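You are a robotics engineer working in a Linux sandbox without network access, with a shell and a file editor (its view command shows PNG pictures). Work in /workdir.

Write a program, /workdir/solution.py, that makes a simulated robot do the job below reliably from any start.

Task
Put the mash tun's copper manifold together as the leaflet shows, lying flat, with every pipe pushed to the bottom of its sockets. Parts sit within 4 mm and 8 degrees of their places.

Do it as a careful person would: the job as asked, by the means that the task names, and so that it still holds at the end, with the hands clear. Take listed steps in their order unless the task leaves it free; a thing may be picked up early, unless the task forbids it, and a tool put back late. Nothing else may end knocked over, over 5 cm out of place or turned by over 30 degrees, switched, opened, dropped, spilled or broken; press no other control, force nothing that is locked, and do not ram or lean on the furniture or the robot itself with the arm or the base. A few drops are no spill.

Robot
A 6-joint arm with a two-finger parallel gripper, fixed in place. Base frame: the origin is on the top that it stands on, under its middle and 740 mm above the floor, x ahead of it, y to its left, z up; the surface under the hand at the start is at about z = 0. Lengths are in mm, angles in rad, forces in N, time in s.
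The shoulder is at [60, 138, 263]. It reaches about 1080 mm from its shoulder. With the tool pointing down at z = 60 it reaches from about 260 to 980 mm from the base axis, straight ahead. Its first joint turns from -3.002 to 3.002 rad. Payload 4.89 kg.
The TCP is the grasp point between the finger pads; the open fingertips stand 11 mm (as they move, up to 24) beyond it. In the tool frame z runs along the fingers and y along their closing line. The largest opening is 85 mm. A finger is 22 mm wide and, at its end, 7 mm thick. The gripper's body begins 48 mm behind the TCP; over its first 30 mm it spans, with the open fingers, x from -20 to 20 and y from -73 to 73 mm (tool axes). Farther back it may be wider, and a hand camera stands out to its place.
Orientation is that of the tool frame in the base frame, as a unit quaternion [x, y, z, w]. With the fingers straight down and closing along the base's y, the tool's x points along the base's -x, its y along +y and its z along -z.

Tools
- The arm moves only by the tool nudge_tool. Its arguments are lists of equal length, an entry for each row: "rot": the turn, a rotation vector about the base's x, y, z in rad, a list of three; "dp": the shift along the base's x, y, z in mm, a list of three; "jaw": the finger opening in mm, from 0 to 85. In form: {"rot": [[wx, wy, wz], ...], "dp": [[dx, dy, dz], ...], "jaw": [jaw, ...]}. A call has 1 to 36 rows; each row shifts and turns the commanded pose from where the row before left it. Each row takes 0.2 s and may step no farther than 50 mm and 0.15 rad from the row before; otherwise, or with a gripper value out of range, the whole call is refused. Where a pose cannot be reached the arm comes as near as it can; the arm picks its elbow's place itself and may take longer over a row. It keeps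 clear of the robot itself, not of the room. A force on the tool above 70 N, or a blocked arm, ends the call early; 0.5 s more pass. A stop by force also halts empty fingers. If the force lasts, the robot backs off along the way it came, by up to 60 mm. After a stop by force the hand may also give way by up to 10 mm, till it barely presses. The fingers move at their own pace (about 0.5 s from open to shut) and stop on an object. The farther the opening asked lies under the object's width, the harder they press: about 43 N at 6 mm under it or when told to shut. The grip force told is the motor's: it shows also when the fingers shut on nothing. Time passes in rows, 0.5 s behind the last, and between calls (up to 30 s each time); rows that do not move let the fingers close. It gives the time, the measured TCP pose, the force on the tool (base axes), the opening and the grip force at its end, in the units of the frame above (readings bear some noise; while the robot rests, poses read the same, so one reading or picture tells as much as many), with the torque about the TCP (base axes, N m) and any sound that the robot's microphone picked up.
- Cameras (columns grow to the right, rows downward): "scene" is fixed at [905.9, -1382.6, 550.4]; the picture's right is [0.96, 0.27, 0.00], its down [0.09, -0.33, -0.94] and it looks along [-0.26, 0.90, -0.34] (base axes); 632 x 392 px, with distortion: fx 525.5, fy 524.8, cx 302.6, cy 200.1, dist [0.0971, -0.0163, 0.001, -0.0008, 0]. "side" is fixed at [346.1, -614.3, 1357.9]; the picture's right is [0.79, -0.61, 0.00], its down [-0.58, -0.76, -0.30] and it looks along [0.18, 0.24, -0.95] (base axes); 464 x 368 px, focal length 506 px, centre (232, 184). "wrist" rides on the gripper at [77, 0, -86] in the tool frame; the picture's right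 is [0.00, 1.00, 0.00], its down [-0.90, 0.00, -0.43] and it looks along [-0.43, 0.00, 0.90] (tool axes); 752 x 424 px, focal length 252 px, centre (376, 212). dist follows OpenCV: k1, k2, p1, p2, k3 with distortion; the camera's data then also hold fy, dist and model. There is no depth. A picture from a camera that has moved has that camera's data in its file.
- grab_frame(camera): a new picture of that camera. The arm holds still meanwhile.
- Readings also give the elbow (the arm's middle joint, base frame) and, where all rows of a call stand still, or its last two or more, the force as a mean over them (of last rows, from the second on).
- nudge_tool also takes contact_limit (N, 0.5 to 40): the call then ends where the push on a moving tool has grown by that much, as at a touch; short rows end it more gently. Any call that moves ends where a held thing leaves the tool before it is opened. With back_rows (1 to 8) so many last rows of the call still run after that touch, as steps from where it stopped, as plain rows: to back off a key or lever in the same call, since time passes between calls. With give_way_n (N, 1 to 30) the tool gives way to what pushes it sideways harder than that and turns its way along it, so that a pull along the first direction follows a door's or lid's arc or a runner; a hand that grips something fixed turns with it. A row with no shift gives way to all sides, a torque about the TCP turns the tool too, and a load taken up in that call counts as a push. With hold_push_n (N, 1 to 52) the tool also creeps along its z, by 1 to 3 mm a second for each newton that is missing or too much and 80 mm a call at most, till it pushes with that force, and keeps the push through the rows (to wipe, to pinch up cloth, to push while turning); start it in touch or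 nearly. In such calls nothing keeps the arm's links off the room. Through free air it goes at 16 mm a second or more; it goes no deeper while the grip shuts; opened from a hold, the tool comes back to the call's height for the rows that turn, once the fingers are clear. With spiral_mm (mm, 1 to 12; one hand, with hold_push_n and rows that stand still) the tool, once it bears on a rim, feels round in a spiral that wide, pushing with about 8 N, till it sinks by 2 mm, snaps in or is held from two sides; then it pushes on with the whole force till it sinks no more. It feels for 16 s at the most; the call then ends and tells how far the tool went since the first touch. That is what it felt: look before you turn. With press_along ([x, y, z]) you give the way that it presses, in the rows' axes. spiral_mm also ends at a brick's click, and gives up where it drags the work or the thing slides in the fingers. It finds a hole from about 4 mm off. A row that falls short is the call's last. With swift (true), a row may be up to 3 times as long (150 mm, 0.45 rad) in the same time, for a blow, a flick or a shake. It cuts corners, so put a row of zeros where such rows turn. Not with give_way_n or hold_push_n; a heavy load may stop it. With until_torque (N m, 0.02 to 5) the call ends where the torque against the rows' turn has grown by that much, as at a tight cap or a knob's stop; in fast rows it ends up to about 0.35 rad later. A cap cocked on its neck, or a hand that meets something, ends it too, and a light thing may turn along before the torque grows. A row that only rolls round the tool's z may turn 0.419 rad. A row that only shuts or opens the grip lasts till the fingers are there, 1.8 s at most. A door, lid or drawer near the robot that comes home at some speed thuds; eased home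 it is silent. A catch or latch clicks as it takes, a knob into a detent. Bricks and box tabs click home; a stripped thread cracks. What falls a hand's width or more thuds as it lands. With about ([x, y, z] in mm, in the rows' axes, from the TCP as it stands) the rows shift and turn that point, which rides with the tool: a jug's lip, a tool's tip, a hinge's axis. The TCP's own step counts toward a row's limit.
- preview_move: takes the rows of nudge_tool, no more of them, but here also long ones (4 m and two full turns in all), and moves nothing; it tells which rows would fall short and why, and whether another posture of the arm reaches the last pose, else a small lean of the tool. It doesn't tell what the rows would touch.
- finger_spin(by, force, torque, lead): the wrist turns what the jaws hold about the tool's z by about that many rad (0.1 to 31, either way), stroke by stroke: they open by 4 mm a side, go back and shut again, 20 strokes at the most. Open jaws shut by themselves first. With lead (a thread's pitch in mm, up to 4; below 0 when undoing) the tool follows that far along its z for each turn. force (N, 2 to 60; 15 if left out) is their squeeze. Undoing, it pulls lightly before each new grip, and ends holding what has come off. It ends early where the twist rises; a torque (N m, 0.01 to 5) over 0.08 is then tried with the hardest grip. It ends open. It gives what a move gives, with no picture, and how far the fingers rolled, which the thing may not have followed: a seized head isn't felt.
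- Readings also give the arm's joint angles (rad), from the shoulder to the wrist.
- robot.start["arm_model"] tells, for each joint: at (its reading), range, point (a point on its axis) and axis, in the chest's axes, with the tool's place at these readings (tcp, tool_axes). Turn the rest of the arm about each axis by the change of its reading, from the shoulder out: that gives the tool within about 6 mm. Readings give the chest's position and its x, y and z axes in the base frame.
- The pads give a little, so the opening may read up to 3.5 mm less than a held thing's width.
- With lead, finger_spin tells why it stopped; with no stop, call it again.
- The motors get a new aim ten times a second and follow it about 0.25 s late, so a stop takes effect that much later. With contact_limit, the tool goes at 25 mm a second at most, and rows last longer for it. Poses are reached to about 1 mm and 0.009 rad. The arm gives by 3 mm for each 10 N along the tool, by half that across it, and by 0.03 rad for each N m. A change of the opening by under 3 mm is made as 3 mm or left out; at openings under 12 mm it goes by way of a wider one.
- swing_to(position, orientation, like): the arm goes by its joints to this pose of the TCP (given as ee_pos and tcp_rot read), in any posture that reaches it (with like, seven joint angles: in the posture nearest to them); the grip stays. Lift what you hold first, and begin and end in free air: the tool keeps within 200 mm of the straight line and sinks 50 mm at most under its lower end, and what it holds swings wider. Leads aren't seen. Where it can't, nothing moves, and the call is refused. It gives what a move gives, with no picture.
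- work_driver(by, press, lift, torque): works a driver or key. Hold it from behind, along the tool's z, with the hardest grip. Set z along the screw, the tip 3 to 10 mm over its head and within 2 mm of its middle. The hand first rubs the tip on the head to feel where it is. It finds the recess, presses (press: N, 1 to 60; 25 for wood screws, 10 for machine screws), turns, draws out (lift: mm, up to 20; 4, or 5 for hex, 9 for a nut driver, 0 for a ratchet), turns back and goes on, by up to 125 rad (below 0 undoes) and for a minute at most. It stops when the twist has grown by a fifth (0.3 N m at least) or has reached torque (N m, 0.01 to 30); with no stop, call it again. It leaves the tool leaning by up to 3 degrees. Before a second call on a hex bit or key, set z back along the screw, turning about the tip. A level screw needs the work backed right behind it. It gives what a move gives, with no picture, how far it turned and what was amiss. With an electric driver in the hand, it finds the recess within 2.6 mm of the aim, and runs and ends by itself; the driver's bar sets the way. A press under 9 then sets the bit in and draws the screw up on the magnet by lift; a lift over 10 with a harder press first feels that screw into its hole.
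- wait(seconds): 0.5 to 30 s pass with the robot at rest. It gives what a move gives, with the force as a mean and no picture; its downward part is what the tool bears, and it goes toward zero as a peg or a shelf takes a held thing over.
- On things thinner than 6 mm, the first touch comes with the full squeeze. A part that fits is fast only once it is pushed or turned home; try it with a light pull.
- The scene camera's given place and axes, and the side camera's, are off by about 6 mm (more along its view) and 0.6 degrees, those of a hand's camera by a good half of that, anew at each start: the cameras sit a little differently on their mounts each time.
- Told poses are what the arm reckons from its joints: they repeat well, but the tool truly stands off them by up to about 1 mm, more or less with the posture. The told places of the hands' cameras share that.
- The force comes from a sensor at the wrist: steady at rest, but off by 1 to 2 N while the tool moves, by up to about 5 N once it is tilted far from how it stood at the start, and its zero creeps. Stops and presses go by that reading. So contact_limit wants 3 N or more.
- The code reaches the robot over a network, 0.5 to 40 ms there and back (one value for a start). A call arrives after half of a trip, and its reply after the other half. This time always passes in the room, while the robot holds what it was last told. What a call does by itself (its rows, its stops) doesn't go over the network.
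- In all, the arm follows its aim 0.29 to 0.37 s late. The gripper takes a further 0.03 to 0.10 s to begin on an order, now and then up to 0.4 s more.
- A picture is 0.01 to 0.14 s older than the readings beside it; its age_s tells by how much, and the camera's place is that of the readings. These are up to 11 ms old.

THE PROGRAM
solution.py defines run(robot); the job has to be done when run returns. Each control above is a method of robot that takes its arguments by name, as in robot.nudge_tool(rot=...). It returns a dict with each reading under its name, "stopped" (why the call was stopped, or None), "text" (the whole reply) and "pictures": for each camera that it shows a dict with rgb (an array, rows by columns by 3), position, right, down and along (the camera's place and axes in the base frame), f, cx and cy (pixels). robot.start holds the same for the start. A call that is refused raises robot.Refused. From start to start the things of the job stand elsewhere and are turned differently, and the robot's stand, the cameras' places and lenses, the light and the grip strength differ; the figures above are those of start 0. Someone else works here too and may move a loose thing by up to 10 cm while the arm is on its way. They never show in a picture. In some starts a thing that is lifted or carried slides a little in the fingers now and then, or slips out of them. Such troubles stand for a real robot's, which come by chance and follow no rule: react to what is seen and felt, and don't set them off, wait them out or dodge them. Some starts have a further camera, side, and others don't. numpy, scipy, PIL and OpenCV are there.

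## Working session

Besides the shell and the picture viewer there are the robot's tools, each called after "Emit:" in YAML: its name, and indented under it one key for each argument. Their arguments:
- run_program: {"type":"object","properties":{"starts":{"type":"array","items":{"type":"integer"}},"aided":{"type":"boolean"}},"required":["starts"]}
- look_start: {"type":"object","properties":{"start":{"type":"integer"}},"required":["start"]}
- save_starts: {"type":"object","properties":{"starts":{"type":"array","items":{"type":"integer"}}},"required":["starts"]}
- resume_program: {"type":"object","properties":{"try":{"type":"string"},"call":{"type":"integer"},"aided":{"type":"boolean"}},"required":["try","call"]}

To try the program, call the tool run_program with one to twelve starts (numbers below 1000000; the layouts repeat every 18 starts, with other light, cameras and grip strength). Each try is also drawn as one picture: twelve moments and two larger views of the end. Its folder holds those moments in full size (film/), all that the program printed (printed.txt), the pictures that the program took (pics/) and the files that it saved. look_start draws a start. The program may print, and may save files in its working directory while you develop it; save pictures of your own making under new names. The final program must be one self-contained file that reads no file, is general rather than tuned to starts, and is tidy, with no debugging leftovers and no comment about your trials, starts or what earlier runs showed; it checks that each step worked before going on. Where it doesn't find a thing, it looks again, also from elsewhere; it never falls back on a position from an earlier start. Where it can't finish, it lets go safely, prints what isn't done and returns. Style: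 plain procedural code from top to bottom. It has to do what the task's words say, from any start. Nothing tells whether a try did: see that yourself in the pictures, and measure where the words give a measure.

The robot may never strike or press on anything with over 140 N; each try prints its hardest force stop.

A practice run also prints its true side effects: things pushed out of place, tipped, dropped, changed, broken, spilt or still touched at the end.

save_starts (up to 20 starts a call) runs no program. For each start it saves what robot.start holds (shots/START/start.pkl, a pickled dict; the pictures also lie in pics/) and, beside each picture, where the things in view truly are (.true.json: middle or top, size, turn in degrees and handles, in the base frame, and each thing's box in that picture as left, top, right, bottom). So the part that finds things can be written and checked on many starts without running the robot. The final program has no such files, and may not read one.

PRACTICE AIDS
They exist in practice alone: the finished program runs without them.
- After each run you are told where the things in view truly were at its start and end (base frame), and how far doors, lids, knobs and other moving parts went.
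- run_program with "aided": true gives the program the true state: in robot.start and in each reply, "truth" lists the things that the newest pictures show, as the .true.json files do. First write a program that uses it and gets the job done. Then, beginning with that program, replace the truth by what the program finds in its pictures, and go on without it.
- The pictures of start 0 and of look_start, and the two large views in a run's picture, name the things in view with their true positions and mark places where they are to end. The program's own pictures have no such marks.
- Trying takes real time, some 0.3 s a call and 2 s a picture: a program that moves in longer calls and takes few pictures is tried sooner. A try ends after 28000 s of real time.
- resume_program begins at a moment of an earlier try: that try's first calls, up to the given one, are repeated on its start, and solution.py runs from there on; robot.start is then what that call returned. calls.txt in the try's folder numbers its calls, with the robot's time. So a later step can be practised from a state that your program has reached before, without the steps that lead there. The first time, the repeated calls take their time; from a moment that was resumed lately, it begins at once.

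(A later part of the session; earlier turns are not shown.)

```bash
cd /workdir; cat src/35_search.py src/38_routes.py src/40_room.py src/45_lost.py
```

```text
def resting(kind, R):
    """The height of a thing that touches the bench when turned by R."""
    return -corners(thing(kind, 0 * X, R))[:, 2].min()


def rests(kind, fallen):
    """The ways in which a thing can rest on the bench: its turn and the yaws to try."""
    round_trip, half = np.radians(np.arange(0, 360, 10)), np.radians(np.arange(0, 180, 6))
    if kind in ("tee", "elbow"):
        downs = [X, -Y, unit(Y - Z), unit(X - Y + Z)] if kind == "tee" else [X, Y]
        odd = [turn(unit(cross(Z, down)) * np.arccos(-down[2])) for down in downs]
        return [(R, round_trip) for R in [np.eye(3)] + odd * fallen]
    if kind not in LENGTH:
        return [(np.eye(3), half)]
    lying = (np.eye(3), round_trip if kind == "hose tail" else half)
    return [lying] if kind == "drilled pipe" else [(UPRIGHT, [0.0]), lying]


def stencil(view, t):
    """+1 on a thing's silhouette and -1 on a band round it, with the pixel of its corner."""
    pixels = project(view, corners(t))
    band = int(np.clip(0.12 * np.ptp(pixels, axis=0).min(), 2, 8))
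    pixels = np.clip(pixels, -200, np.array(view.shape[::-1]) + 200)
    corner = np.floor(pixels.min(0)).astype(int) - band - 1
    size = np.ceil(pixels.max(0)).astype(int) + band + 2 - corner
    inside = silhouette(view, [t], tuple(size[::-1]), corner)
    return 2.0 * inside.astype(np.float32) - grow(inside, band), corner


def cutout(image, corner, shape):
    shift = np.array([[1, 0, -corner[0]], [0, 1, -corner[1]]], np.float32)
    return cv2.warpAffine(image, shift, (int(shape[1]), int(shape[0])), flags=cv2.INTER_NEAREST)


def evidence(view, kind, ignore=None):
    """+1 where a picture shows a kind's material, -1 where it does not, 0 where it cannot tell."""
    return (view.stuff[material(kind)] * (hidden(view, kind, ignore) == 0)).astype(np.float32)


def agreement(views, t, enough=0.6):
    """How well the pictures that show a thing's place agree with its being there, from -1 to 1."""
    marks = []
    for view in views:
        pattern, corner = stencil(view, t)
        seen = pattern * cutout(evidence(view, t.kind, t), corner, pattern.shape)
        marks.append(np.array([seen.sum(), np.abs(seen).sum()]) / max(np.count_nonzero(pattern), 1))
    good, shown = np.sum(marks, axis=0)
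    return good / max(shown, enough)


def search(view, kind, near=None, within=150.0, raised=0.0, fallen=False):
    """Things of a kind that a picture may show on the bench, or that far above it, the likeliest first."""
    marks = evidence(view, kind)
    blobs = marks > 0 if material(kind) != "wood" else (view.stuff["wood"] >= 0) & (view.hand == 0)
    blobs = cv2.morphologyEx(blobs.astype(np.uint8), cv2.MORPH_CLOSE, np.ones((3, 3)))
    _, _, boxes, centres = cv2.connectedComponentsWithStats(blobs)
    found = []
    for (left, top, width, height, area), centre in zip(boxes[1:], centres[1:]):
        for R, yaws in rests(kind, fallen) if area > 25 else []:
            z = resting(kind, R) + raised
            p = on_level(view, centre, z)
            if np.linalg.norm(p) > 1190 or (near is not None and np.linalg.norm(flat(p - near)) > within):
                continue
            if not 0.3 < area / max(1, np.count_nonzero(stencil(view, thing(kind, p, R))[0] > 0)) < 4:
                continue
            best = (0.35, None)
            for yaw in yaws:
                t = thing(kind, p, turn(yaw * Z) @ R)
                pattern, corner = stencil(view, t)
                slack = np.array([width, height]) // 2 + 2
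                window = cutout(marks, corner - slack, pattern.shape + 2 * slack[::-1])
                _, score, _, at = cv2.minMaxLoc(cv2.matchTemplate(window, pattern, cv2.TM_CCORR))
                if score / np.count_nonzero(pattern) > best[0]:
                    t.p = on_level(view, centre + at - slack, z)
                    best = (score / np.count_nonzero(pattern), t)
            if best[1] is not None:
                found.append(best)
    return [t for _, t in sorted(found, key=lambda pair: -pair[0])]


def best_match(views, kind, near=None, within=150.0, least=0.68):
    """The thing of a kind that all these pictures agree on best, or None."""
    best = (least, None)
    for view in views:
        for t in search(view, kind, near, within)[:3]:
            score = 0.4 * fit([view], t) + 0.6 * min(agreement([view], t), agreement(views, t) + 0.1)
            if score > best[0]:
                best = (score, t)
                t.score = score  #D
    return best[1]


def track(views, t, free=None):
    """Follow a thing that is about where it was; False, with its place kept, if it is not there."""
    p, R = t.p, t.R
    best = (0.5, None)
    for step in (0 * X, -6 * X, 6 * X, -6 * Y, 6 * Y):
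        t.p, t.R = p, R
        score = fit(views, t, free, (8, 5, 3, 2, 2), st.board.R @ step) - 0.004 * np.linalg.norm(t.p - p) - 0.02 * step.any()
        if score > best[0] and score + agreement(views, t, 0.1) > 1.05:
            best = (score, (t.p, t.R))
            t.seen = "%.2f/%.2f/%.1f%s" % (score, agreement(views, t, 0.1), getattr(t, "bias", 0), "+" * bool(step.any()))  #D
        if best[0] > 0.93:
            break
    t.p, t.R = best[1] or (p, R)
    t.seen = t.seen if best[1] else "unseen"  #D
    return best[1] is not None

# ---------------------------------------------------------------- keeping clear

def distance(points, t):
    """About how near a cloud of points comes to a thing; 40 stands for far."""
    local, least = (points - t.p) @ t.R, 40.0
    for s in SHAPES[t.kind]:
        near = local[np.all((local > s.low - least) & (local < s.high + least), axis=1)]
        if len(near):
            least = min(least, (near @ FACETS.T - s.reach).max(1).min())
    return least


def hand_cloud(opening, load=None):
    """Points on the hand, and on what it holds, in the tool's frame."""
    return np.vstack(hand_pieces(round(opening)) + ([outside(thing(load.kind, *load.hold))] if load else []))


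def room(p, R, cloud, ignore=()):
    """How near the hand at a pose, or its arm, comes to any known thing, and the hand's lowest height."""
    points, least = p + cloud @ R.T, 30.0
    arm = (posture(p, R).joints[:, None] + 55 * FACETS[::3]).reshape(-1, 3)
    low, high = points.min(0) - 120, points.max(0) + 120
    for t in st.things:
        if t.lost or t is st.held or any(t is s for s in ignore):
            continue
        if t.kind == "leaflet":
            least = min(least, distance(points, t) - 8, distance(arm, t) - 8)
        elif t is st.board or np.all((t.p > low) & (t.p < high)):
            least = min(least, distance(points, t))
        if t.p[2] > 40:
            least = min(least, distance(arm, t))
    return least, points[:, 2].min()


def drawn_back(p, R, height, plumb):
    """A pose moved back along the fingers, or straight up, until the TCP is at least that high."""
    p = p + max(0.0, height - p[2]) * (Z if plumb else R[:, 2] / R[2, 2])
    for _ in range(20):
        if posture(p, R).spare < 3:
            p = p - 5 * unit(flat(p))
    return p, R


def route(p, R, opening):
    """The lowest clear way to a pose: up, across, perhaps by way of the open bench, and down."""
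    start, goal = st.aim, (p, R)
    cloud = hand_cloud(opening, st.held)
    floor = 25.0 if st.held or np.linalg.norm(flat(p - start[0])) < 60 else 58.0
    if p[2] > 200 and any(t.lost for t in st.things):
        floor = 125.0 - 85.0 * (st.held is not None)

    def clear(a, b, need, lowest):
        for pose in path(*a, *b, 12.0, 0.1):
            if not reachable(*pose, spare=0.0):
                return False
            near, low = room(*pose, cloud)
            if near < need or low < lowest:
                return False
        return True

    out, back = min(8.0, room(*start, cloud)[0] - 1), min(8.0, room(*goal, cloud)[0] - 1)
    if min(out, back) > 5 and clear(start, goal, min(out, back), floor):
        return [goal]
    for slack, detour in product((0.0, 4.0), (False, True)):
        for height, plumb in product((55, 70, 90, 120, 160, 210, 270, 340), (bool(st.held), not st.held)):
            a, b = drawn_back(*start, height, plumb), drawn_back(*goal, height, plumb)
            if not (clear(start, a, out - slack, -5) and clear(b, goal, back - slack, -5)):
                continue
            hub = on_board(st.board, 260, -170, height + 20)
            for vias in [[(hub, a[1])], [(hub, b[1])], [(hub, a[1]), (hub, b[1])]] if detour else [[]]:
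                stops = [a] + vias + [b]
                if all(clear(*leg, 7.0 - slack, floor) for leg in zip(stops, stops[1:])):
                    first = [(*a, 20.0)] if np.linalg.norm(a[0] - start[0]) > 0.5 else []
                    return first + stops[1:] + ([(*goal, 20.0)] if np.linalg.norm(b[0] - p) > 0.5 else [])
    return None


def travel(p, R, jaw=None):
    """Go to a pose by a clear way; empty fingers close as it begins and open when it ends."""
    jaw = st.jaw if jaw is None or st.held else jaw
    narrow = min(jaw, st.jaw)
    legs = route(p, R, st.held.width if st.held else narrow)
    if legs is None:
        raise Trouble("there is no clear way for the hand")
    if not move(*legs, jaw=narrow, rest=1):
        raise Trouble("the arm was stopped on its way")
    if jaw > narrow + 1:
        move(jaw=jaw)


# ---------------------------------------------------------------- the bench

def on_board(board, u, v, z=0.0):
    return board.p + board.R @ [u, v, z]


def stocked(board):
    """What a board holds, where it has its places for them."""
    along = board.R @ turn(np.pi / 2 * Z)
    if board.kind == "long board":
        return [thing(kind, on_board(board, u, v, BOARD + radius(kind)), along)
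                for kind, v in (("drilled pipe", 0), ("stop end", -122)) for u in (50, 0, -50)]
    return [thing("short pipe", on_board(board, -40, v, BOARD + PIPE_R), board.R) for v in (-25, 25)] + [
        thing("riser", on_board(board, 51, 24, BOARD + 52.5), UPRIGHT)]


def find_board(views, kind):
    """A board is told from other wood, and its ends from each other, by what it holds."""
    best = (0.45, None)
    for view in views:
        for board in search(view, kind)[:4]:
            fit([view], board, reaches=(8, 5, 3, 2))
            middle = SHAPES[kind][0].points.mean(0) * [1, 1, 0]
            for t in (board, thing(kind, board.p + 2 * board.R @ middle, board.R @ turn(np.pi * Z))):
                score = min(agreement([view], t), 0.3 + np.mean([agreement([view], s) for s in stocked(t)]))
                if score > best[0]:
                    best = (score, t)
                    t.score = score  #D
    return best[1]


def find_leaflets(views):
    """The leaflets that stand behind the boards, by the white of their lower edges and corners."""
    rise = unit(np.array([0, 133.0, 266.0]))
    border = [(u * X + 7 * rise, u * X - 7 * Y) for u in np.linspace(-200, 200, 9)]
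    border += [(side * 203 * X + up * rise, side * 217 * X + up * rise) for side in (-1, 1) for up in (8, 20, 40, 70)]
    whites = [np.where(view.hand | silhouette(view, st.things), np.nan, np.log(view.white + 10)) for view in views]

    def scores(places):
        R = st.board.R @ turn(np.outer(places[:, 2], Z))
        points = np.einsum("nij,kmj->nkmi", R, border) + (st.board.p + places[:, :2] @ st.board.R.T[:2])[:, None, None]
        seen = np.array([sample(white, project(view, points), np.nan) for view, white in zip(views, whites)])
        contrast = np.clip((seen[..., 0] - seen[..., 1]) / 0.3, -1, 1)
        return np.nansum(contrast, (0, 2)) / (np.isfinite(contrast).sum((0, 2)) + 6)

    places = np.mgrid[-700:1100:10, 60:240:6, -0.15:0.16:0.03].reshape(3, -1).T
    marks, leaflets = scores(places), []
    while marks.max() > 0.45:
        close = places[np.argmax(marks)] + np.mgrid[-12:13:2, -8:9:2, -0.03:0.031:0.01].reshape(3, -1).T
        fine = scores(close)
        u, v, yaw = close[fine > fine.max() - 0.02].mean(0)
        leaflets.append(thing("leaflet", on_board(st.board, u, v), st.board.R @ turn(yaw * Z)))
        leaflets[-1].score = fine.max()  #D
        marks[np.abs(places[:, 0] - u) < 400] = 0
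    return leaflets


def look_from(point, heading, lean=0.0):
    """Take a picture with the camera at a point, or as near to it as the arm reaches."""
    R = hand(heading, tilt(bearing(point), lean))
    p = point - R @ st.lens
    for _ in range(40):
        if posture(p, R).spare < 10:
            p = p + 10 * unit(flat(p)) * (1 if np.linalg.norm(flat(p)) < 500 else -1)
    travel(p, R, jaw=85)
    return look()


def overviews():
    """Pictures of the bench from one place after another."""
    wall = bearing(st.board.R[:, 1])
    for u, v, z, heading, lean in ((220, -200, 380, 0, 0), (330, -60, 400, 0, 0), (430, -130, 380, -1.0, 0.2),
                                   (500, -20, 330, -0.4, 0.45), (250, -300, 330, -1.6, 0), (40, -150, 330, 0.5, 0),
                                   (150, -20, 330, -2.6, 0), (560, -120, 300, 0.2, 0.45)):
        try:
            yield look_from(on_board(st.board, u, v, z), wall + heading, lean)
        except Trouble:
            continue


def survey():
    """Find the boards, the leaflets and every part, and learn how the camera sits on the hand."""
    st.things, st.mount, (p, R) = [], np.zeros(6), st.aim
    move((flat(p) + max(p[2], 380) * Z, R), jaw=85)
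    for azimuth in (0.0, 0.5, 0.0, -0.5, -1.0):
        move((430 * level(azimuth) + 380 * Z, hand(azimuth)), rest=1)
        views = [look()]
        st.board = find_board(views, "long board")
        if st.board is not None:
            break
    else:
        raise Trouble("the board with the drilled pipes is not to be seen")
    st.things = [st.board] + stocked(st.board)
    wall = bearing(st.board.R[:, 1])
    for u, v, z, heading in ((0, 0, 300, np.pi), (-70, -35, 200, -np.pi / 2), (0, -110, 200, 0)):
        views.append(look_from(on_board(st.board, u, v, z), wall + heading))
    more = overviews()
    views += islice(more, 3)
    if fit(views, st.board, reaches=(14, 10, 6, 4, 3, 2, 2), mount=True) < 0.4:
        raise Trouble("the pictures of the pipe board do not agree")
    for view in views:
        mask_hand(view)
    st.things = [st.board] + stocked(st.board)
    st.things += find_leaflets(views)
    wanted = ["small board", "tee", "elbow", "elbow", "hose tail"]
    while True:
        for kind in list(wanted):
            t = find_board(views, kind) if kind == "small board" else best_match(views[4:], kind)
            if t is not None:
                wanted.remove(kind)
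                st.things.append(t)
                if kind == "small board":
                    st.things += stocked(t) + [thing("block", on_board(t, 51, 24), t.R)]
        if not wanted:
            log("survey", st.mount[:3], np.degrees(st.mount[3:]), *[tell(t) for t in st.things if t.kind in ("leaflet", "tee", "elbow", "hose tail")])  #D
            return
        views.append(next(more, None))
        if views[-1] is None:
            raise Trouble("not to be seen: " + ", ".join(wanted))


# ---------------------------------------------------------------- parts that have moved

def loose_things():
    return [t for t in st.things if material(t.kind) in ("copper", "brass") and not t.fitted and t is not st.held]


def glance():
    """Take a picture, and note the loose parts that it shows to be gone."""
    view = look()
    for t in loose_things():
        t.lost = t.lost or agreement([view], t) < -0.15
    return view


def close_views(p):
    """Two pictures of a place from near by, from either side if the arm gets there."""
    out, views = bearing(p), []
    lean = 0.45 if np.linalg.norm(p) > 900 else 0.0
    for aside in ((-70, -150), (70, 0)):
        for height, across in product((210, 280, 350), aside):
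            point = flat(p) - (40 + height * lean) * level(out) + across * level(out + np.pi / 2) + height * Z
            try:
                views.append(look_from(point, out, lean))
                break
            except Trouble:
                continue
    return views


def lying_as(views, kind, near):
    """How a part lies that may have come down on the bench, on a board or across other parts, and how surely."""
    best = (0.0, None)
    for view, raised in product(views, (0.0, BOARD, 10.0, 22.0)):
        for t in search(view, kind, near, 70.0, raised, fallen=raised <= BOARD)[:3]:
            tips = [0.12 * t.R[:, 1], 0.2 * t.R[:, 2]] + [0.2 * t.R[:, 0]] * (kind not in LENGTH)
            free = freedoms([10 * X, 10 * Y, 6 * Z], tips) if raised else None
            score = 0.5 * fit(views, t, free, (9, 6, 4, 3, 2, 2)) + 0.5 * agreement(views, t, 0.4) - 0.06 * (raised > 0)
            if score > best[0] and corners(t)[:, 2].min() > -3:
                best = (score, t)
    return best


def find_again(t):
    """Look for a part that is not where it was: from here, round its old place, then all over the bench."""
    def pictures():
        yield look()
        for aside in (0, -160, 160):
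            try:
                yield look_from(flat(t.p) - 90 * unit(flat(t.p)) + aside * cross(Z, unit(flat(t.p))) + 340 * Z, bearing(t.p))
            except Trouble:
                continue
        yield from overviews()

    examined, best = [], (0.55, None)
    for count, view in enumerate(pictures(), 1):
        for hint in search(view, t.kind, t.p, 200.0, 5.0, True)[:3] + search(view, t.kind, fallen=True)[:1]:
            far = np.linalg.norm(hint.p - t.p) > 200
            if best[0] > 0.75 or any(np.linalg.norm(hint.p - p) < 40 for p in examined) or (far and agreement([view], hint) < 0.7):
                continue
            examined.append(hint.p)
            score, found = lying_as(close_views(hint.p), t.kind, hint.p)
            log("examined", tell(hint), score, found and tell(found))  #D
            if score > max(best[0], 0.75 * far):
                best = (score, found)
        if best[0] > 0.75 or (best[1] is not None and count > 3):
            found, facing = best[1], {"stop end": t.R[:, 0], "riser": best[1].p}.get(t.kind)
            turned = facing is not None and not upright(found) and found.R[:, 0] @ facing < 0
            t.p, t.R, t.lost = found.p, found.R @ turn(np.pi * Z * turned), False
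            log("found again", tell(t), "pitch %.0f up %.2f score %.2f" % (np.degrees(np.arcsin(np.clip(t.R[2, 0], -1, 1))), t.R[2, 2], best[0]), true_of(t))  #D
            return
    raise Trouble(f"the {t.kind} is not to be seen")


def find_lost():
    for t in loose_things():
        if t.lost:
            find_again(t)
```

```bash
cd /workdir; cat src/50_grasp.py
```

```text
# ---------------------------------------------------------------- picking and placing

STAND_OFF = 70.0     # how far short of a grasp the hand stops for a last look


def grasp(t, point, R, width, depth, cost):
    """Fingers turned by R that pinch a thing at a point, with their tips `depth` beyond it."""
    return SimpleNamespace(p=t.p + t.R @ point + R[:, 2] * (depth - fingertip(width)), R=R, width=width,
                           point=point, cost=cost)


def pinches(t):
    """Where a part can be pinched: the point, the line, the width, an axis it is round about, and a cost."""
    if t.kind == "tee":
        return [(25 * Z, Y, 26, Z, 0)] + [(25 * end, Y, 26, X, 3) for end in (X, -X) if tipped(t)]
    if t.kind == "elbow":
        crook, span = unit(X - Y), unit(X + Y)
        return [(3 * X - 8.5 * Y, Y, 43, None, 0), (8.5 * X - 3 * Y, X, 43, None, 0), (8.5 * crook, crook, 43, None, 2),
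                (26 * X, Y, 26, X, 2), (-26 * Y, X, 26, Y, 2), (12 * crook, span, 61, None, 4)]
    along = {"hose tail": [12], "stop end": [0], "short pipe": [0, 15, -15]}.get(t.kind, [0, 35, -35])
    if t.kind == "riser" and upright(t):
        along = [35 * np.sign(t.R[2, 0])]
    across = [(a * X, Y, 2 * radius(t.kind), X, 0.02 * abs(a)) for a in along]
    return across + [(0 * X, X, LENGTH[t.kind], None, 0.5)] * (t.kind in ("stop end", "short pipe"))


def any_grasps(t):
    """Every way to pinch a part, leant or not."""
    grasps = []
    for point, across, width, axis, dislike in pinches(t):
        lines = [across, -across] if axis is None else turn(np.outer(np.radians(range(0, 360, 10)), axis)) @ across
        for y in (t.R @ line for line in lines):
            if abs(y[2]) > 0.4:
                continue
            down = unit(y * y[2] - Z)
            for lean in np.radians([0, 8, -8, 15, -15, 22, -22, 28, -28, 34, -34, 40, -40, 45, -45]):
                R = turn(lean * y) @ np.column_stack([cross(y, down), y, down])
                cost = 10 * np.arccos(min(1.0, -R[2, 2])) + 8 * abs(y[2]) + dislike
                for depth in (9, 7, 5, 3, 1):
                    bite = depth + 7 * abs(np.sin(lean))
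                    if bite >= 3:
                        shallow = np.interp(bite, [3, 5, 7, 9, 14], [6, 2.5, 1, 0, -0.5])
                        grasps.append(grasp(t, point, R, width, depth, cost + shallow))
    return grasps


def joining_grasps(t, side=0):
    """Straight-down grips for making a level joint, with the camera on the side of that joint."""
    if upright(t) or tipped(t):
        return []
    if t.kind == "elbow":
        mouth, other = (X, -Y) if side < 0 else (-Y, X)
        pinches = [(mouth, 3 * mouth + 8.5 * other, 43)]
    elif t.kind == "stop end":
        pinches = [(X, 0 * X, 26)]
    else:
        pinches = [(end, end * (LENGTH[t.kind] / 2 - min(42, 0.6 * LENGTH[t.kind])), 22) for end in (X, -X)]
    depths = [radius(t.kind) - 5.5] if t.p[2] > FITTING_R + 2 else [radius(t.kind) - 4, 5]
    return [grasp(t, point, hand(bearing(-t.R @ mouth)), width, depth, -0.5 * depth)
            for mouth, point, width in pinches for depth in depths]


def upright_grasps(t):
    return any_grasps(t) if upright(t) else []


def leeway(t, p, R, width, opening, ignore):
    """The least room that the fingers have on their way to a grip, or -1 if it is out of reach."""
    if not all(reachable(q, R, spare=3.0) for q in (p, p + 12 * Z, p - STAND_OFF * R[:, 2])):
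        return -1.0
    cloud = hand_cloud(opening)
    least = (p + hand_cloud(width) @ R.T)[:, 2].min() * 1.5 - 1.5
    for back in (0, 10, 22, 40, STAND_OFF):
        q = p - back * R[:, 2]
        if least < 1 or distance(q + cloud @ R.T, t) < 2:
            return -1.0
        least = min(least, room(q, R, cloud, ignore)[0])
    return least


def goal_for(t, p, R, width, goals, heading=None):
    """The goal at which a hand that holds a part from this pose has room, looking nearest to `heading`."""
    if t.kind in LENGTH:                         # a round part may lie with any side up
        roll = turn(-X * (np.pi / 2 + bearing((R[:, 2] @ t.R)[1:])))
        goals = [goal if upright(goal) else thing(t.kind, goal.p, goal.R @ roll) for goal in goals]
    poses = [(goal, goal.p + goal.R @ t.R.T @ (p - t.p), goal.R @ t.R.T @ R) for goal in goals]
    poses = [pose for pose in poses if pose[2][2, 2] < -0.6]
    if heading is not None:
        poses.sort(key=lambda pose: abs(wrap(heading_and_lean(pose[2])[0] - heading)))
    return next((goal for goal, p, R in poses if leeway(goal, p, R, width, width + 7, [t]) >= 1), None)


def choose(t, grasps, goals=None, heading=None, without=()):
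    """The best grasp with room for the hand, both here and at one of the goals."""
    best = None
    grasps = [g for g in grasps if reachable(g.p, g.R, spare=3.0)]
    for g in grasps:
        g.cost += 0.6 * np.linalg.norm(rotvec(g.R @ st.aim[1].T)) + 0.15 * max(0.0, 15 - posture(g.p, g.R).spare)
        g.cost += 4.0 * sum(np.linalg.norm(g.p - p) < 15 and np.trace(g.R.T @ R) > 2.9 for p, R in t.tried)
    for g in sorted(grasps, key=lambda g: g.cost):
        if best is not None and g.cost >= best.cost:
            break
        offers = [(leeway(t, g.p, g.R, g.width, g.width + play, [t, *without]), play) for play in (11, 7)]
        offers = [(0.5 * (11 - play) + 2 * max(0.0, 5 - margin), play) for margin, play in offers if margin >= 1]
        if not offers:
            continue
        g.cost, g.opening = g.cost + min(offers)[0], g.width + min(offers)[1]
        if best is None or g.cost < best.cost:
            g.goal = goal_for(t, g.p, g.R, g.width, goals or [], heading)
            if g.goal is not None or goals is None:
                best = g
    return best


def squeeze(t, width, point):
    """Close the fingers on a part; True if they hold something of its width."""
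    move(jaw=width - 9)
    if not -3.5 < st.reply["grip_width"] - width < 2.0:
        return False
    p, R = tool_pose()
    t.p = t.p - R[:, 1] * (R[:, 1] @ (t.p + t.R @ point - p))
    t.hold, t.width, st.held = (R.T @ (t.p - p), R.T @ t.R), st.reply["grip_width"], t
    t.since = st.reply["time"]  #D
    return True


def release(play=7):
    t, st.held = st.held, None
    move(jaw=t.width + play)


def back_off(far=45.0):
    shift(-far * st.aim[1][:, 2], step=20.0)


def pick(t, grasps, goals=None, heading=None):
    """Take a part off the bench after a last look; None if the hand has no room for these grasps."""
    fresh = False
    for _ in range(12):
        find_lost()
        g = choose(t, grasps(t), goals, heading)
        if g is None:
            return None
        above = g.p - STAND_OFF * g.R[:, 2]
        if not fresh or np.linalg.norm(above - st.aim[0]) > 12 or np.linalg.norm(rotvec(g.R @ st.aim[1].T)) > 0.2:
            try:
                travel(above, g.R, jaw=g.opening)
            except Trouble:
                t.tried.append((g.p, g.R))
                continue
            fresh = track([glance()], t)
            t.lost = not fresh
            log("see", tell(t), t.seen, true_of(t), "lean %.0f cost %.1f" % (np.degrees(np.arccos(min(1, -g.R[2, 2]))), g.cost))  #D
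            continue
        move((g.p - 32 * g.R[:, 2], g.R), jaw=g.opening, step=20.0, contact_limit=12)
        move((g.p, g.R), contact_limit=8)
        short = np.linalg.norm(g.p - tool_pose()[0])
        if st.reply["stopped"]:
            back_off(2.0)
        t.tried.append((g.p, g.R))
        if short < 4 and squeeze(t, g.width, g.point):
            shift(Z * (28 if t.kind == "riser" else 14), step=10.0)
            return g
        log("missed", short, st.reply["grip_width"])  #D
        move(jaw=g.opening)
        back_off()
        fresh = False
    raise Trouble(f"the {t.kind} could not be picked up")


def holding(p, R):
    """The tool's pose that puts the load at this pose."""
    tool = R @ st.held.hold[1].T
    return p - tool @ st.held.hold[0], tool


def regard_load(view, free=None):
    """See how the load sits in the fingers, in case it has slid; False if the picture does not tell."""
    t, (p, R) = st.held, tool_pose()
    before = t.hold  #D
    if free is None:
        free = freedoms([3 * R[:, 0], 0.4 * R[:, 1], 2 * R[:, 2]], [0.08 * R[:, 1], 0.004 * R[:, 0]])
    seen = track([view], t, free)
    t.hold = R.T @ (t.p - p), R.T @ t.R
    log("  hold", t.seen, t.hold[0] - before[0], np.degrees(rotvec(t.hold[1] @ before[1].T)))  #D
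    return seen


def lower(goal, press):
    """Lower the load onto the bench at a pose, aiming `press` too deep, and let go of it."""
    t = st.held
    p, R = holding(goal.p, goal.R)
    move((p + 8 * Z, R), contact_limit=8)
    move((p - press * Z, R), contact_limit=4)
    t.p, t.R = flat(t.p) + goal.p[2] * Z, turn(Z * rotvec(t.R @ goal.R.T)[2]) @ goal.R
    if t.kind in LENGTH and not upright(t):
        t.R = turn(Z * bearing(t.R[:, 0]))
    release()


def set_down(goal):
    """Carry the load to a pose on the bench and leave it there."""
    t, (p, R) = st.held, holding(goal.p, goal.R)
    travel(p + 18 * Z, R)
    regard_load(glance())
    lower(goal, 2.5)
    t.lost = t.kind not in LENGTH and goal.R[2, 2] < 0.99
    back_off()


def in_the_way(t, prongs=True):
    """Whether a part lies where the hand needs room to build the back of the manifold, or its prongs."""
    u, v, _ = ((corners(t) - st.board.p) @ st.board.R).T
    return np.any((u > 72) & (v < 130) & ((u < 155) & (v > -215) | prongs & (u < 320) & (v > -165)))


def free_places(t, righted=True):
    """Poses on the open bench, out of the way of the work, from which a part is easy to take."""
    standing = t.kind in ("riser", "hose tail") if righted else upright(t)
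    R = UPRIGHT if standing else np.eye(3)
    if tipped(t):                                # turned this far and let go, it falls flat
        R = turn(righted * min(1.1, np.arccos(t.R[2, 2])) * unit(cross(t.R[:, 2], Z))) @ t.R
    liked = on_board(st.board, 400 if standing else 200, -235)

    def cost(p):
        crowding = sum(max(0.0, 120 - np.linalg.norm(flat(p - s.p))) for s in loose_things() if s is not t)
        return np.linalg.norm(p - liked) + 0.3 * np.linalg.norm(p - t.p) + 5 * crowding

    spots = [on_board(st.board, u, v, resting(t.kind, R)) for v in (-235, -285, -335) for u in range(50, 501, 50)]
    spots = sorted((p for p in spots if 430 < np.linalg.norm(p) < 880), key=cost)
    yaws = np.radians(range(0, 360, 20) if standing or tipped(t) else (-135, -105, -165, -75, -195))
    places = [thing(t.kind, p, turn(Z * (bearing(p) + yaw)) @ R) for p in spots[:6] for yaw in yaws]
    return [place for place in places if not in_the_way(place)][:2 * len(yaws)]


def let_go():
    """Put down what the hand holds, on the open bench or else where it is, and draw the hand back."""
    t = st.held
    try:
        goal = t and goal_for(t, *tool_pose(), t.width, free_places(t), bearing(st.board.R[:, 0]))
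        if goal:
            return set_down(goal)
    except Trouble as trouble:
        print(trouble)
    if st.held:
        st.held, t.lost = None, True
        move((flat(st.aim[0]) + 15 * Z, st.aim[1]), contact_limit=4)
    move(jaw=st.reply["grip_width"] + 8)
    if st.aim[0][2] < 200:
        back_off()


def crowding(t, offset):
    """How closely other things would hem a part in if it were moved by an offset."""
    others = [s for s in st.things if s is not t and s is not st.held and not s.lost]
    return sum(max(0.0, 14 - distance(outside(t) + offset, s)) for s in others)


def drag(t):
    """Draw a part clear of what hems it in, with the fingertips pressed on top of it."""
    middle = t.p + t.R @ (5 * (X - Y)) * (t.kind == "elbow")
    top = flat(middle) + Z * (corners(t)[:, 2].max() + fingertip(12))
    ways = [level(angle) for angle in np.radians(range(0, 360, 15))]
    for way in sorted(ways, key=lambda way: crowding(t, 5 * way) + crowding(t, 15 * way))[:8]:
        for R in (hand(bearing(way)), hand(bearing(-way))):
            if all(reachable(p, R) and room(p, R, hand_cloud(12), [t])[0] > -1 for p in (top, top + 12 * way)):
                travel(top - 7 * way + 12 * Z, R, jaw=12)
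                move((top - 7 * way - 8 * Z, R), step=1.5, contact_limit=3)
                shift(-2.5 * Z)
                shift(20 * way, step=3.0, contact_limit=15)
                log("dragged", tell(t), Bv(way), Bv(st.reply["contact_force"]))  #D
                t.lost = True
                return back_off()


def rake_poses(t, pull, far):
    """Poses of the hand that bring the foot of the riser down behind a part and draw it along, or None."""
    cloud = hand_cloud(st.held.width, st.held)
    best = (-np.inf, None)
    for aslant, lean in product(np.radians(range(-60, 61, 15)), np.radians([15, 25, 33, 40])):
        slant = turn(tilt(bearing(-pull) + aslant, lean)) @ UPRIGHT
        foot = flat(corners(t).mean(0)) + (3.5 + PIPE_R * np.sin(lean)) * Z
        shaft = np.linspace(*(rod(-50 * X, 0 * X, PIPE_R, 16) @ slant.T), 12).reshape(-1, 3)
        while distance(foot + shaft, t) < 6:
            foot = foot - 2 * pull
        for spin in np.radians(range(0, 360, 20)):
            p, R = holding(foot - 52.5 * slant[:, 0], slant @ turn(spin * X))
            poses = [(p + 35 * Z, R), (p, R), (p + far / 2 * pull, R), (p + (far + 6) * pull, R)]
            if R[2, 2] < -0.6 and all(reachable(*pose) for pose in poses):
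                margin = min(14, *(room(*pose, cloud, [t])[0] for pose in poses))
                score = margin - 3 * lean - 2 * abs(aslant) + 4 * min(0.0, R[:, 0] @ pull + 0.4)
                if margin > 5 and score > best[0]:
                    best = (score, poses)
    return best[1]


def rake_stroke(t):
    """The stroke that leaves a part nearest to the robot and with most room for the hand, or None."""
    body = rod(t.p + 100 * Z, t.p + 101 * Z, 70.0)[0] - 35 * unit(flat(t.p))

    def awkwardness(offset):
        body_room = min(distance(body + offset, s) for s in st.things if s.kind == "leaflet" or s is st.board)
        return 0.3 * np.linalg.norm(t.p + offset) + crowding(t, offset) - min(10, body_room)

    strokes = []
    for swerve in np.radians(range(-120, 121, 15)):
        pull = turn(swerve * Z) @ unit(-flat(t.p))
        for far in (20, 35, 50, 65):
            if crowding(t, far * pull) > crowding(t, 0 * X) + 6:
                break
            if awkwardness(far * pull) < awkwardness(0 * X) - 3:
                strokes.append((awkwardness(far * pull), pull, far))
    for _, pull, far in sorted(strokes, key=lambda stroke: stroke[0]):
        poses = rake_poses(t, pull, far)
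        if poses is not None:
            log("stroke", np.degrees(bearing(pull @ st.board.R)), far, B(poses[1][0]))  #D
            return poses
    return None


def rake(t):
    """Draw a part that the fingers cannot get at towards the robot, with the riser for a rake."""
    riser = next((s for s in loose_things() if s.kind == "riser" and s is not t), None)
    if riser is None:
        raise Trouble(f"the hand has no room to take the {t.kind}")
    fetch(riser, upright_grasps, free_places(riser))
    for good_enough in range(15, 27, 2):
        stroke = rake_stroke(t)
        if stroke is None:
            break
        above, behind, _, drawn = stroke
        travel(*above)
        if move(behind, contact_limit=5):
            move(drawn, contact_limit=8)
        shift(28 * Z + 8 * unit(behind[0] - drawn[0]), step=15.0)
        t.p, t.lost = t.p + 0.8 * flat(st.aim[0] - behind[0]), True
        found = best_match([look()], t.kind, t.p, 70.0, least=0.6)
        t.lost = False
        log("raked", found and tell(found), found and found.score, true_of(t))  #D
        if found is None:
            break
        t.p, t.R = found.p, found.R
        g = choose(t, any_grasps(t), free_places(t, righted=False))
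        if g is not None and g.cost < good_enough:
            break
    let_go()
    t.lost = True


def put_aside(t, make_way=True):
    """Move a part to the open bench, first moving a neighbour or the part itself if the hand lacks room."""
    for _ in range(5):
        for righted in (True, False):
            g = pick(t, any_grasps, free_places(t, righted), bearing(st.board.R[:, 0]) if upright(t) or tipped(t) else None)
            if g is not None:
                return set_down(g.goal)
        if not make_way:
            break
        near = [s for s in loose_things() if s is not t and np.linalg.norm(flat(s.p - t.p)) < 220]
        blocker = next((s for s in near if choose(t, any_grasps(t), free_places(t, False), without=[s])), None)
        if blocker is not None:
            put_aside(blocker, make_way=False)
        elif np.linalg.norm(t.p) > 930 or any(distance(corners(t), s) < 40 for s in st.things if s.kind == "leaflet"):
            rake(t)
        else:
            drag(t)
    raise Trouble(f"the hand has no room to take the {t.kind}")


def fetch(t, grasps, goals=None, heading=None):
    """Take a part with one of these grasps, moving it to the open bench first if it has to be."""
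    for _ in range(4):
        g = pick(t, grasps, goals, heading)
        if g is not None:
            return g
        put_aside(t)
    raise Trouble(f"the {t.kind} cannot be taken the way it is needed")
```

```bash
cd /workdir; cat src/60_join.py src/70_job.py; cat dev/trace.py
```

```text
# ---------------------------------------------------------------- joints

EDGE = 75 + np.sqrt(FITTING_R ** 2 - (FITTING_R - BOARD) ** 2)     # a fitting's axis against the board
SITE = (EDGE + 7, -38.0)                                           # where the tee is put down
BOTTOM = ARM - SOCKET                                              # a fitting's middle to its sockets' bottoms


def across_board(p):
    return (p - st.board.p) @ st.board.R[:, 0]


def gap_to(t, base, way):
    """How far a part is from the bottom of its joint."""
    return (seat(t, -way)[0] - seat(base, way)[0]) @ way


def check_base(view, base):
    """Measure the part that is to be built on."""
    free = None
    if base.kind == "riser":
        free = freedoms([1.5 * X, 1.5 * Y])
    elif base.kind.endswith("pipe"):
        free = freedoms([3 * X, 3 * Y], [0.03 * Z])
    if not track([view], base, free):
        raise Trouble(f"the {base.kind} is not where it was")
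    log("base", tell(base), base.seen, true_of(base))  #D


def lead(t):
    """How far from home a part waits: clear of its joint, also as the camera sees it."""
    return SOCKET + (20 if t.kind == "stop end" else 14)


def take_level(t, g, base, way):
    """Lay the load on the bench in front of its joint and grip it anew, level and at a known height."""
    U, mouth = st.board.R[:, 0], t.R.T @ seat(t, st.aim[1][:, 0])[1]

    def waiting_place():
        goal = thing(t.kind, np.zeros(3), turn(Z * (bearing(-way) - bearing(mouth))))
        p = seat(base, way)[0] + way * lead(t) + U * 10 * (way @ U < 0.5)
        goal.p = flat(p - seat(goal, -way)[0]) + radius(t.kind) * Z
        return goal

    p, R = holding(waiting_place().p, waiting_place().R)
    travel(p + 16 * Z, R)
    view = glance()
    regard_load(view)
    check_base(view, base)
    lower(waiting_place(), -0.5)
    depth = (6.5 if way @ U > 0.5 else 5.0) - 0.5 * (radius(t.kind) == PIPE_R)
    move((grasp(t, g.point, hand(bearing(way)), g.width, depth, 0).p, hand(bearing(way))))
    if not squeeze(t, g.width, g.point):
        t.lost = True
        raise Trouble(f"the {t.kind} could not be gripped again")


def seat_at(t, p, way, height):
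    """The tool's pose, at a height, that puts the level load's seat at p, facing against `way`."""
    own, facing = seat(t, -way)
    now, R = tool_pose()
    spin = turn(Z * wrap(bearing(-way) - bearing(facing)))
    return flat(p + spin @ (now - own)) + height * Z, hand(heading_and_lean(spin @ R)[0])


def slide_home(t, base, way, height):
    """Make a joint in the back, where nothing takes the push: watch that the tee is not just shoved along."""
    tee = base if base.kind == "tee" else base.joined_to

    def home():
        return seat(tee, way)[0] + way * LENGTH.get(base.kind, 0.0)

    def push(to, line):
        move(seat_at(t, to, line, height), contact_limit=7)
        before = tee.p
        tee.p = tee.p + way * min(0.0, (seat(t, -way)[0] - home()) @ way)
        track([look()], tee)
        for s in st.things:
            if s.fitted and s is not tee:
                s.p = s.p + way * (way @ (tee.p - before))
        log("  push gap", (seat(t, -way)[0] - home()) @ way, "F", Bv(st.reply["contact_force"]), tell(tee), tee.seen, true_of(tee), true_of(t))  #D
        return (seat(t, -way)[0] - home()) @ way

    bottom, axis = seat(base, way)
    left = push(bottom + axis * (SOCKET - 7), axis)
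    if gap_to(t, base, way) > SOCKET - 3.5:
        return False
    for _ in range(3):
        left, before = push(home() - 2.5 * way, way), left
        if left < 1.6 or left > before - 1:
            break
    return left < SOCKET - 3.5


def press_home(t, base, way, height):
    """Make a joint in a prong: push until its fitting is against the board and the joint has no more give."""
    fitting = base.joined_to if t.kind == "stop end" else base
    bottom, axis = seat(base, way)
    home = fitting.p + way * (EDGE - across_board(fitting.p) + BOTTOM + LENGTH.get(base.kind, 0.0))
    if move(seat_at(t, bottom + axis * (SOCKET - 7), axis, height), step=1.5, contact_limit=7):
        move(seat_at(t, home - 1.2 * way, way, height), step=2.5, contact_limit=7)
    left = (seat(t, -way)[0] - home) @ way
    log("  pressed", left, "F", Bv(st.reply["contact_force"]), true_of(fitting), true_of(t))  #D
    if left < 2 or st.reply["stopped"]:
        moved = way * (EDGE - across_board(fitting.p))
        for s in st.things:
            if s is fitting or s is base:
                s.p = s.p + moved
            elif s.fitted and fitting.kind == "tee":
                s.p = s.p + way * min(0.0, max(way @ moved * 0.7, EDGE - across_board(s.p)))
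    return left < SOCKET - 6


def lay_pipes():
    """Take the pipes that have a fitting at both ends to lie between these."""
    for t in st.things:
        if t.fitted and t.kind in ("elbow", "stop end", "hose tail"):
            pipe = t.joined_to
            a, b = seat(pipe.joined_to, t.way)[0], seat(t, -t.way)[0]
            pipe.p, pipe.R = (a + b) / 2, UPRIGHT if upright(t) else turn(Z * bearing(b - a))


def push_on(t, base, way):
    """Join a part, lying flat, to the socket or pipe end of `base` that faces along `way`."""
    U, V = st.board.R[:, 0], st.board.R[:, 1]
    g = fetch(t, lambda t: joining_grasps(t, way @ V))
    is_pipe = t.kind.endswith("pipe")
    for attempt in range(3 if t.kind == "stop end" else 6):
        take_level(t, g, base, way)
        height = tool_pose()[0][2] + (1.8 + (0, 0.4, -0.4)[attempt % 3] if is_pipe else -0.2)
        move(seat_at(t, seat(base, way)[0] + way * lead(t), way, height))
        view, R = look(), tool_pose()[1]
        if not regard_load(view, freedoms([3 * flat(R[:, 0]), 0.7 * flat(R[:, 1])], [0.01 * Z])):
            raise Trouble(f"the {t.kind} sits askew in the fingers")
        check_base(view, base)
        bottom, axis = seat(base, way)
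        move(seat_at(t, bottom + axis * (SOCKET + 7), axis, height))
        move(seat_at(t, bottom + axis * (SOCKET + 1.5), axis, height))
        if (press_home if way @ U > 0.5 else slide_home)(t, base, way, height):
            break
        shift(way * max(5.0, lead(t) - 2 - gap_to(t, base, way)), step=8.0)
    else:
        if t.kind == "stop end":                 # one that was dropped may face the other way
            t.hold = t.hold[0], t.hold[1] @ turn(np.pi * Z)
            follow_load()
        raise Trouble(f"the {t.kind} will not go onto the {base.kind}")
    release(5)
    t.fitted, t.joined_to, t.way = True, base, way
    t.p = flat(t.p) + Z * (PIPE_R + 0.8 if is_pipe else FITTING_R)
    lay_pipes()
    back_off()


def stand_on(t, base):
    """Lower an upright part into the socket, or over the pipe end, at the top of `base`."""
    rise, beside, heading = (52.5, 40, -0.8) if t.kind == "riser" else (26 - SOCKET, 55, -1.1)
    goals = [thing(t.kind, seat(base, Z)[0] + rise * Z, turn(Z * a) @ UPRIGHT) for a in np.radians(range(0, 360, 15))]
    R = fetch(t, upright_grasps, goals, bearing(st.board.R[:, 0]) + heading).goal.R
    for probe in np.array([[0, 0, 0], [0, 0, 0], [2, 0, 0], [-2, 0, 0], [0, 2, 0], [0, -2, 0]]):
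        p, tool = holding(seat(base, Z)[0] + (rise + SOCKET + 12) * Z, R)
        ahead = level(heading_and_lean(tool)[0])
        travel(p + beside * ahead, tool)
        view = look()
        regard_load(view)
        check_base(view, base)
        home = seat(base, Z)[0] + rise * Z
        mouth = home + SOCKET * Z + turn(Z * bearing(ahead)) @ probe
        if not move(holding(mouth + 12 * Z, R), holding(mouth + 4 * Z, R), step=15.0):
            raise Trouble("the arm was stopped on its way")
        if move(holding(mouth - 7 * Z, R), contact_limit=5):
            move(holding(home - 6 * Z, R), contact_limit=6)
        gap = gap_to(t, base, Z)
        log("  lowered gap", gap, "F", Bv(st.reply["contact_force"]), tell(t))  #D
        if st.reply["stopped"] and gap < 5:
            break
        shift(Z * (SOCKET + 12 - gap), step=10.0)
    else:
        raise Trouble(f"the {t.kind} will not go onto the {base.kind}")
    release(9)
    t.fitted, t.joined_to, t.way, t.p, t.R = True, base, Z, flat(t.p) + home[2] * Z, R
    back_off(55)


# ---------------------------------------------------------------- the job

# The leaflet's steps: the part, the step whose part takes it, and the way there in the board's axes.
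STEPS = [("tee", None, None),
         ("short pipe", 0, -Y), ("short pipe", 0, Y), ("elbow", 1, -Y), ("elbow", 2, Y),
         ("drilled pipe", 0, X), ("drilled pipe", 3, X), ("drilled pipe", 4, X),
         ("stop end", 5, X), ("stop end", 6, X), ("stop end", 7, X),
         ("riser", 0, Z), ("hose tail", 11, Z)]


def next_part(kind):
    """The handiest loose part of a kind, once the other loose parts are out of the way of the work."""
    find_lost()
    site = on_board(st.board, *SITE)
    t = min((s for s in loose_things() if s.kind == kind), key=lambda s: np.linalg.norm(s.p - site))
    for s in loose_things():
        if s is not t and in_the_way(s, prongs=kind not in ("tee", "short pipe", "elbow")):
            put_aside(s)
    return t


def place_tee(t):
    """Lay the tee beside the board, with its run along the board's edge."""
    goal = thing("tee", on_board(st.board, *SITE, FITTING_R), st.board.R @ turn(np.pi / 2 * Z))
    for _ in range(5):
        if not t.lost and np.linalg.norm(t.p - goal.p) < 2.5 and abs(rotvec(t.R @ goal.R.T)[2]) < 0.04:
            t.fitted = True
            return
        set_down(fetch(t, any_grasps, [goal]).goal)
        back_off(STAND_OFF - 45)
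        t.lost = not track([glance()], t)
        log("tee", tell(t), t.seen, true_of(t))  #D
    raise Trouble("the tee does not stay where it is put")


def look_over():
    """Measure what is built; a part that has gone from it is loose again, with all that it carried."""
    views = [look_from(on_board(st.board, *place), bearing(st.board.R[:, 0]) + heading)
             for place, heading in (((190, 0, 290), -np.pi / 2), ((215, -38, 190), 0), ((70, -80, 300), 0))]
    for k, t in enumerate(st.built):
        if t is None or (radius(t.kind) == PIPE_R and any(s is not None and s.joined_to is t for s in st.built)):
            continue
        if upright(t):
            track(views, t, freedoms([3 * X, 3 * Y, 3 * Z], [0.02 * X, 0.02 * Y]))
        else:
            track(views, t, freedoms([4 * X, 4 * Y], [(0.005 if t.kind == "stop end" else 0.04) * Z]))
    lay_pipes()
    for k, (kind, parent, _) in enumerate(STEPS):
        t = st.built[k]
        if t is not None:
            t.lost = agreement(views, t, 0.2) < 0.0
            if t.lost or (parent is not None and st.built[parent] is None):
                t.fitted, st.built[k] = False, None
    log("over", *["%s %s %s;" % (tell(t), getattr(t, "seen", ""), true_of(t)) for t in st.built if t and radius(t.kind) > 12])  #D


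def deviations():
    """How far each fitting is from its place, in the board's axes."""
    U, V = st.board.R[:, 0], st.board.R[:, 1]
    tee, elbows = st.built[0], st.built[3:5]
    middle = np.median([tee.p @ V] + [(t.p - PITCH * t.way) @ V for t in elbows])
    places = [tee.p + U * (EDGE - across_board(tee.p)) + V * (middle - tee.p @ V)]
    for t, (kind, parent, way) in zip(st.built[1:], STEPS[1:]):
        if t is not None:
            base = st.built[parent]
            places.append(places[parent] + t.way * ((t.p - base.p) @ t.way - gap_to(t, base, t.way)))
    return [(t, (t.p - p) @ st.board.R) for t, p in zip(st.built, places) if radius(t.kind) == FITTING_R]


def poke(t, push):
    """Push a fitting along the bench with the side of the fingertips; False if they have no room."""
    way = unit(push)
    height = 13.0 if way @ st.board.R[:, 0] > 0.5 else 7.5
    touch = flat(t.p) + way * (((corners(t) - t.p) @ way).min() - 11) + Z * (height + fingertip(12))
    ready = touch - 5 * way
    for R in (hand(bearing(way)), hand(bearing(-way))):
        if all(reachable(p, R) and room(p, R, hand_cloud(12), [t])[0] > 0 for p in (ready, touch)):
            travel(ready + 30 * Z, R, jaw=12)
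            if move((ready, R), contact_limit=5):
                move((touch + push, R), step=1.5, contact_limit=6)
                t.p = t.p + push
            log("poked", tell(t), Bv(push), Bv(st.reply["contact_force"]), true_of(t))  #D
            shift(-4 * way)
            back_off()
            return True
    return False


def true_up():
    """Close up and straighten whatever has crept."""
    U, V = st.board.R[:, 0], st.board.R[:, 1]
    look_over()
    for _ in range(4):
        if None in st.built[:11]:
            return
        pushes = []
        for t, (u, v, _) in deviations():
            if t.kind == "elbow" and v * (t.way @ V) > 2:
                pushes.append((t, -(abs(v) + 0.7) * t.way))
            if t.kind == "elbow" and u < -2.5:                       # it has ridden up the board's edge
                pushes.append((t, (1 - u) * U))
            if t.kind == "stop end" and u > 2:
                pushes.append((t, -(u + 0.7) * U))
            if t.kind == "stop end" and abs(v) > 2.5:
                pushes.append((t, -v * V))
        log("deviations", *[d for _, d in deviations()], len(pushes))  #D
        if not any([poke(t, push) for t, push in pushes]):
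            return
        look_over()


def build():
    """Take the steps that are still open."""
    for k, (kind, parent, way) in enumerate(STEPS):
        if st.built[k] is not None:
            continue
        if kind == "riser":
            true_up()
        if None in st.built[:k]:
            break
        t = next_part(kind)
        if parent is None:
            place_tee(t)
        elif way[2]:
            stand_on(t, st.built[parent])
        else:
            push_on(t, st.built[parent], st.board.R @ way)
        st.built[k] = t
    else:
        true_up()
    if None in st.built:
        raise Trouble("a part has come out of the manifold")


def take_stock():
    """After a setback, free the hand and trust no place that has not been seen again."""
    held = st.held
    let_go()
    if held is not None:
        held.lost = True
    if st.built[1] is not None:
        look_over()
    elif st.built[0] is not None:
        tee, st.built[0] = st.built[0], None
        tee.fitted, tee.lost = False, True


def run(robot):
    st.robot, st.reply, st.jaw = robot, robot.start, 85.0
    st.held, st.board, st.things, st.built = None, None, [], [None] * len(STEPS)
    read_arm(robot.start["arm_model"])
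    st.aim = p, R = tool_pose()
    st.lens = (np.array(robot.start["pictures"]["wrist"]["position"]) - p) @ R
    surveyed, setbacks = False, []
    while len(setbacks) < 30 and setbacks.count(st.built.count(None)) < 8:
        try:
            if setbacks:
                take_stock()
            if not surveyed:
                survey()
                surveyed = True
            build()
            break
        except Exception as trouble:
            print("Setback:", trouble)
            log(__import__("traceback").format_exc()) if not isinstance(trouble, Trouble) else None  #D
            setbacks.append(st.built.count(None))
    else:
        let_go()
    missing = [kind for (kind, _, _), t in zip(STEPS, st.built) if t is None]
    astray = [] if missing else [t.kind for t, off in deviations() if np.linalg.norm(off) > 4]
    if missing or astray:
        print("Not done. Not fitted:", ", ".join(missing) or "none", "- out of place:", ", ".join(astray) or "none")
    else:
        print("The manifold is together.")



# ---- development only
import pickle, time as _time
np.set_printoptions(precision=1, suppress=True, linewidth=250)
def B(p): return (np.asarray(p, float) - st.board.p) @ st.board.R
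def Bv(v): return np.asarray(v, float) @ st.board.R
def yaw(t): return np.degrees(bearing(Bv(t.R[:, 0])))
def tell(t): return "%s%s%.1f" % (t.kind[:5], B(t.p), yaw(t))
_LOG = open("log.txt", "w")
_print = print
def log(*a):
    _print("%5.1f" % st.reply["time"], "#%d/%d" % (getattr(st.robot, "n", 0), len(SHOTS) - 1), *[("%.2f" % x if isinstance(x, float) else x) for x in a], file=_LOG, flush=True)
def print(*a, file=None):
    _print(*a, file=file)
    if file is None: log("PRINT", *a)
_NAMES = {"four-way tee": "tee", "riser pipe": "riser"}
def true_of(t):
    T = getattr(st, "truth", None) or []
    T = [x for x in T if _NAMES.get(x["name"], x["name"]) == t.kind]
    if not T: return ""
    x = min(T, key=lambda x: np.linalg.norm(np.array(x["centre"]) - t.p))
    c = np.array(x["centre"], float); R = turn(Z * np.radians(x["yaw"]))
    if t.kind == "tee": c = c - 8.5 * Z + R @ Y * 8.5
    if t.kind == "elbow": c = c + t.R @ np.array([-8.5, 8.5, 0])
    return "true%s y%.0f t%d" % (B(c), np.degrees(bearing(Bv(R[:, 0]))), x["tilt"])
SHOTS = []
_rng = np.random.default_rng()
DROP = {}
def look():
    r = st.robot.grab_frame(camera="wrist")
    st.truth = r.get("truth")
    v = develop(r["pictures"]["wrist"])
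    SHOTS.append(dict(n=len(SHOTS), time=st.reply["time"], pic={k: x for k, x in r["pictures"]["wrist"].items() if k != "rgb"}, pose=tool_pose(), jaw=st.reply["grip_width"],
                      mount=st.mount.copy(), truth=st.truth, things=[(t.kind, t.p.copy(), t.R.copy(), t.lost) for t in st.things]))
    return v
class _Traced:
    def __init__(self, robot):
        self._r, self.start, self.Refused, self.n = robot, robot.start, robot.Refused, 0
        self.f = open("trace.txt", "w")
    def __getattr__(self, name):
        def call(**k):
            t = st.held
            if name == "nudge_tool" and t is not None and len(k["dp"]) > 6 and "contact_limit" not in k and not hasattr(t, "dropped") and _rng.random() < DROP.get(t.kind, DROP.get("*", 0)):
                t.dropped, n = True, int(_rng.integers(1, len(k["dp"]) - 2))
                k = dict(rot=k["rot"][:n + 2], dp=k["dp"][:n + 2], jaw=k["jaw"][:n] + [min(85, t.width + 14)] * 2)
                r = self._r.nudge_tool(**k); self.n += 1
                log("DROP", t.kind, B(r["ee_pos"]), "v", Bv(k["dp"][n]) * 5)
                k = dict(rot=[[0, 0, 0]], dp=[[0, 0, 0]], jaw=[st.jaw])
                r = dict(self._r.nudge_tool(**k), stopped="dropped")
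            else:
                r = getattr(self._r, name)(**k)
            self.n += 1
            if r.get("truth"): st.truth = r["truth"]
            if name == "grab_frame":
                print(self.n, "look", len(SHOTS), file=self.f)
            elif "ee_pos" in r:
                b = getattr(st, "board", None)
                f = (lambda p: B(p), Bv) if b is not None else (np.array, np.array)
                R = Rotation.from_quat(r["tcp_rot"]).as_matrix()
                h, l = heading_and_lean(R)
                extra = {a: v for a, v in k.items() if a not in ("rot", "dp", "jaw")}
                print(self.n, "%.1f" % r["time"], len(k.get("dp", [])), "dp", f[1](np.sum(k.get("dp", [[0, 0, 0]]), 0)), "->", f[0](r["ee_pos"]),
                      "h%.0f l%.0f" % (np.degrees(h) + 45, np.degrees(np.linalg.norm(l))), "F", f[1](r["contact_force"]), "jaw %.0f/%.1f g%.0f" % (k.get("jaw", [0])[-1], r["grip_width"], r["finger_force"]),
                      extra or "", r["stopped"] or "", [x for x in r["text"].split("\n") if "sound" in x or "hear" in x] or "", file=self.f)
            self.f.flush()
            return r
        return call
_run = run
def run(robot):
    try:
        _run(_Traced(robot))
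    finally:
        pickle.dump(dict(shots=SHOTS, start={k: v for k, v in robot.start.items() if k != "pictures"}, mount=st.mount,
                         things=[(t.kind, t.p, t.R, t.lost) for t in st.things]), open("log.pkl", "wb"))
```

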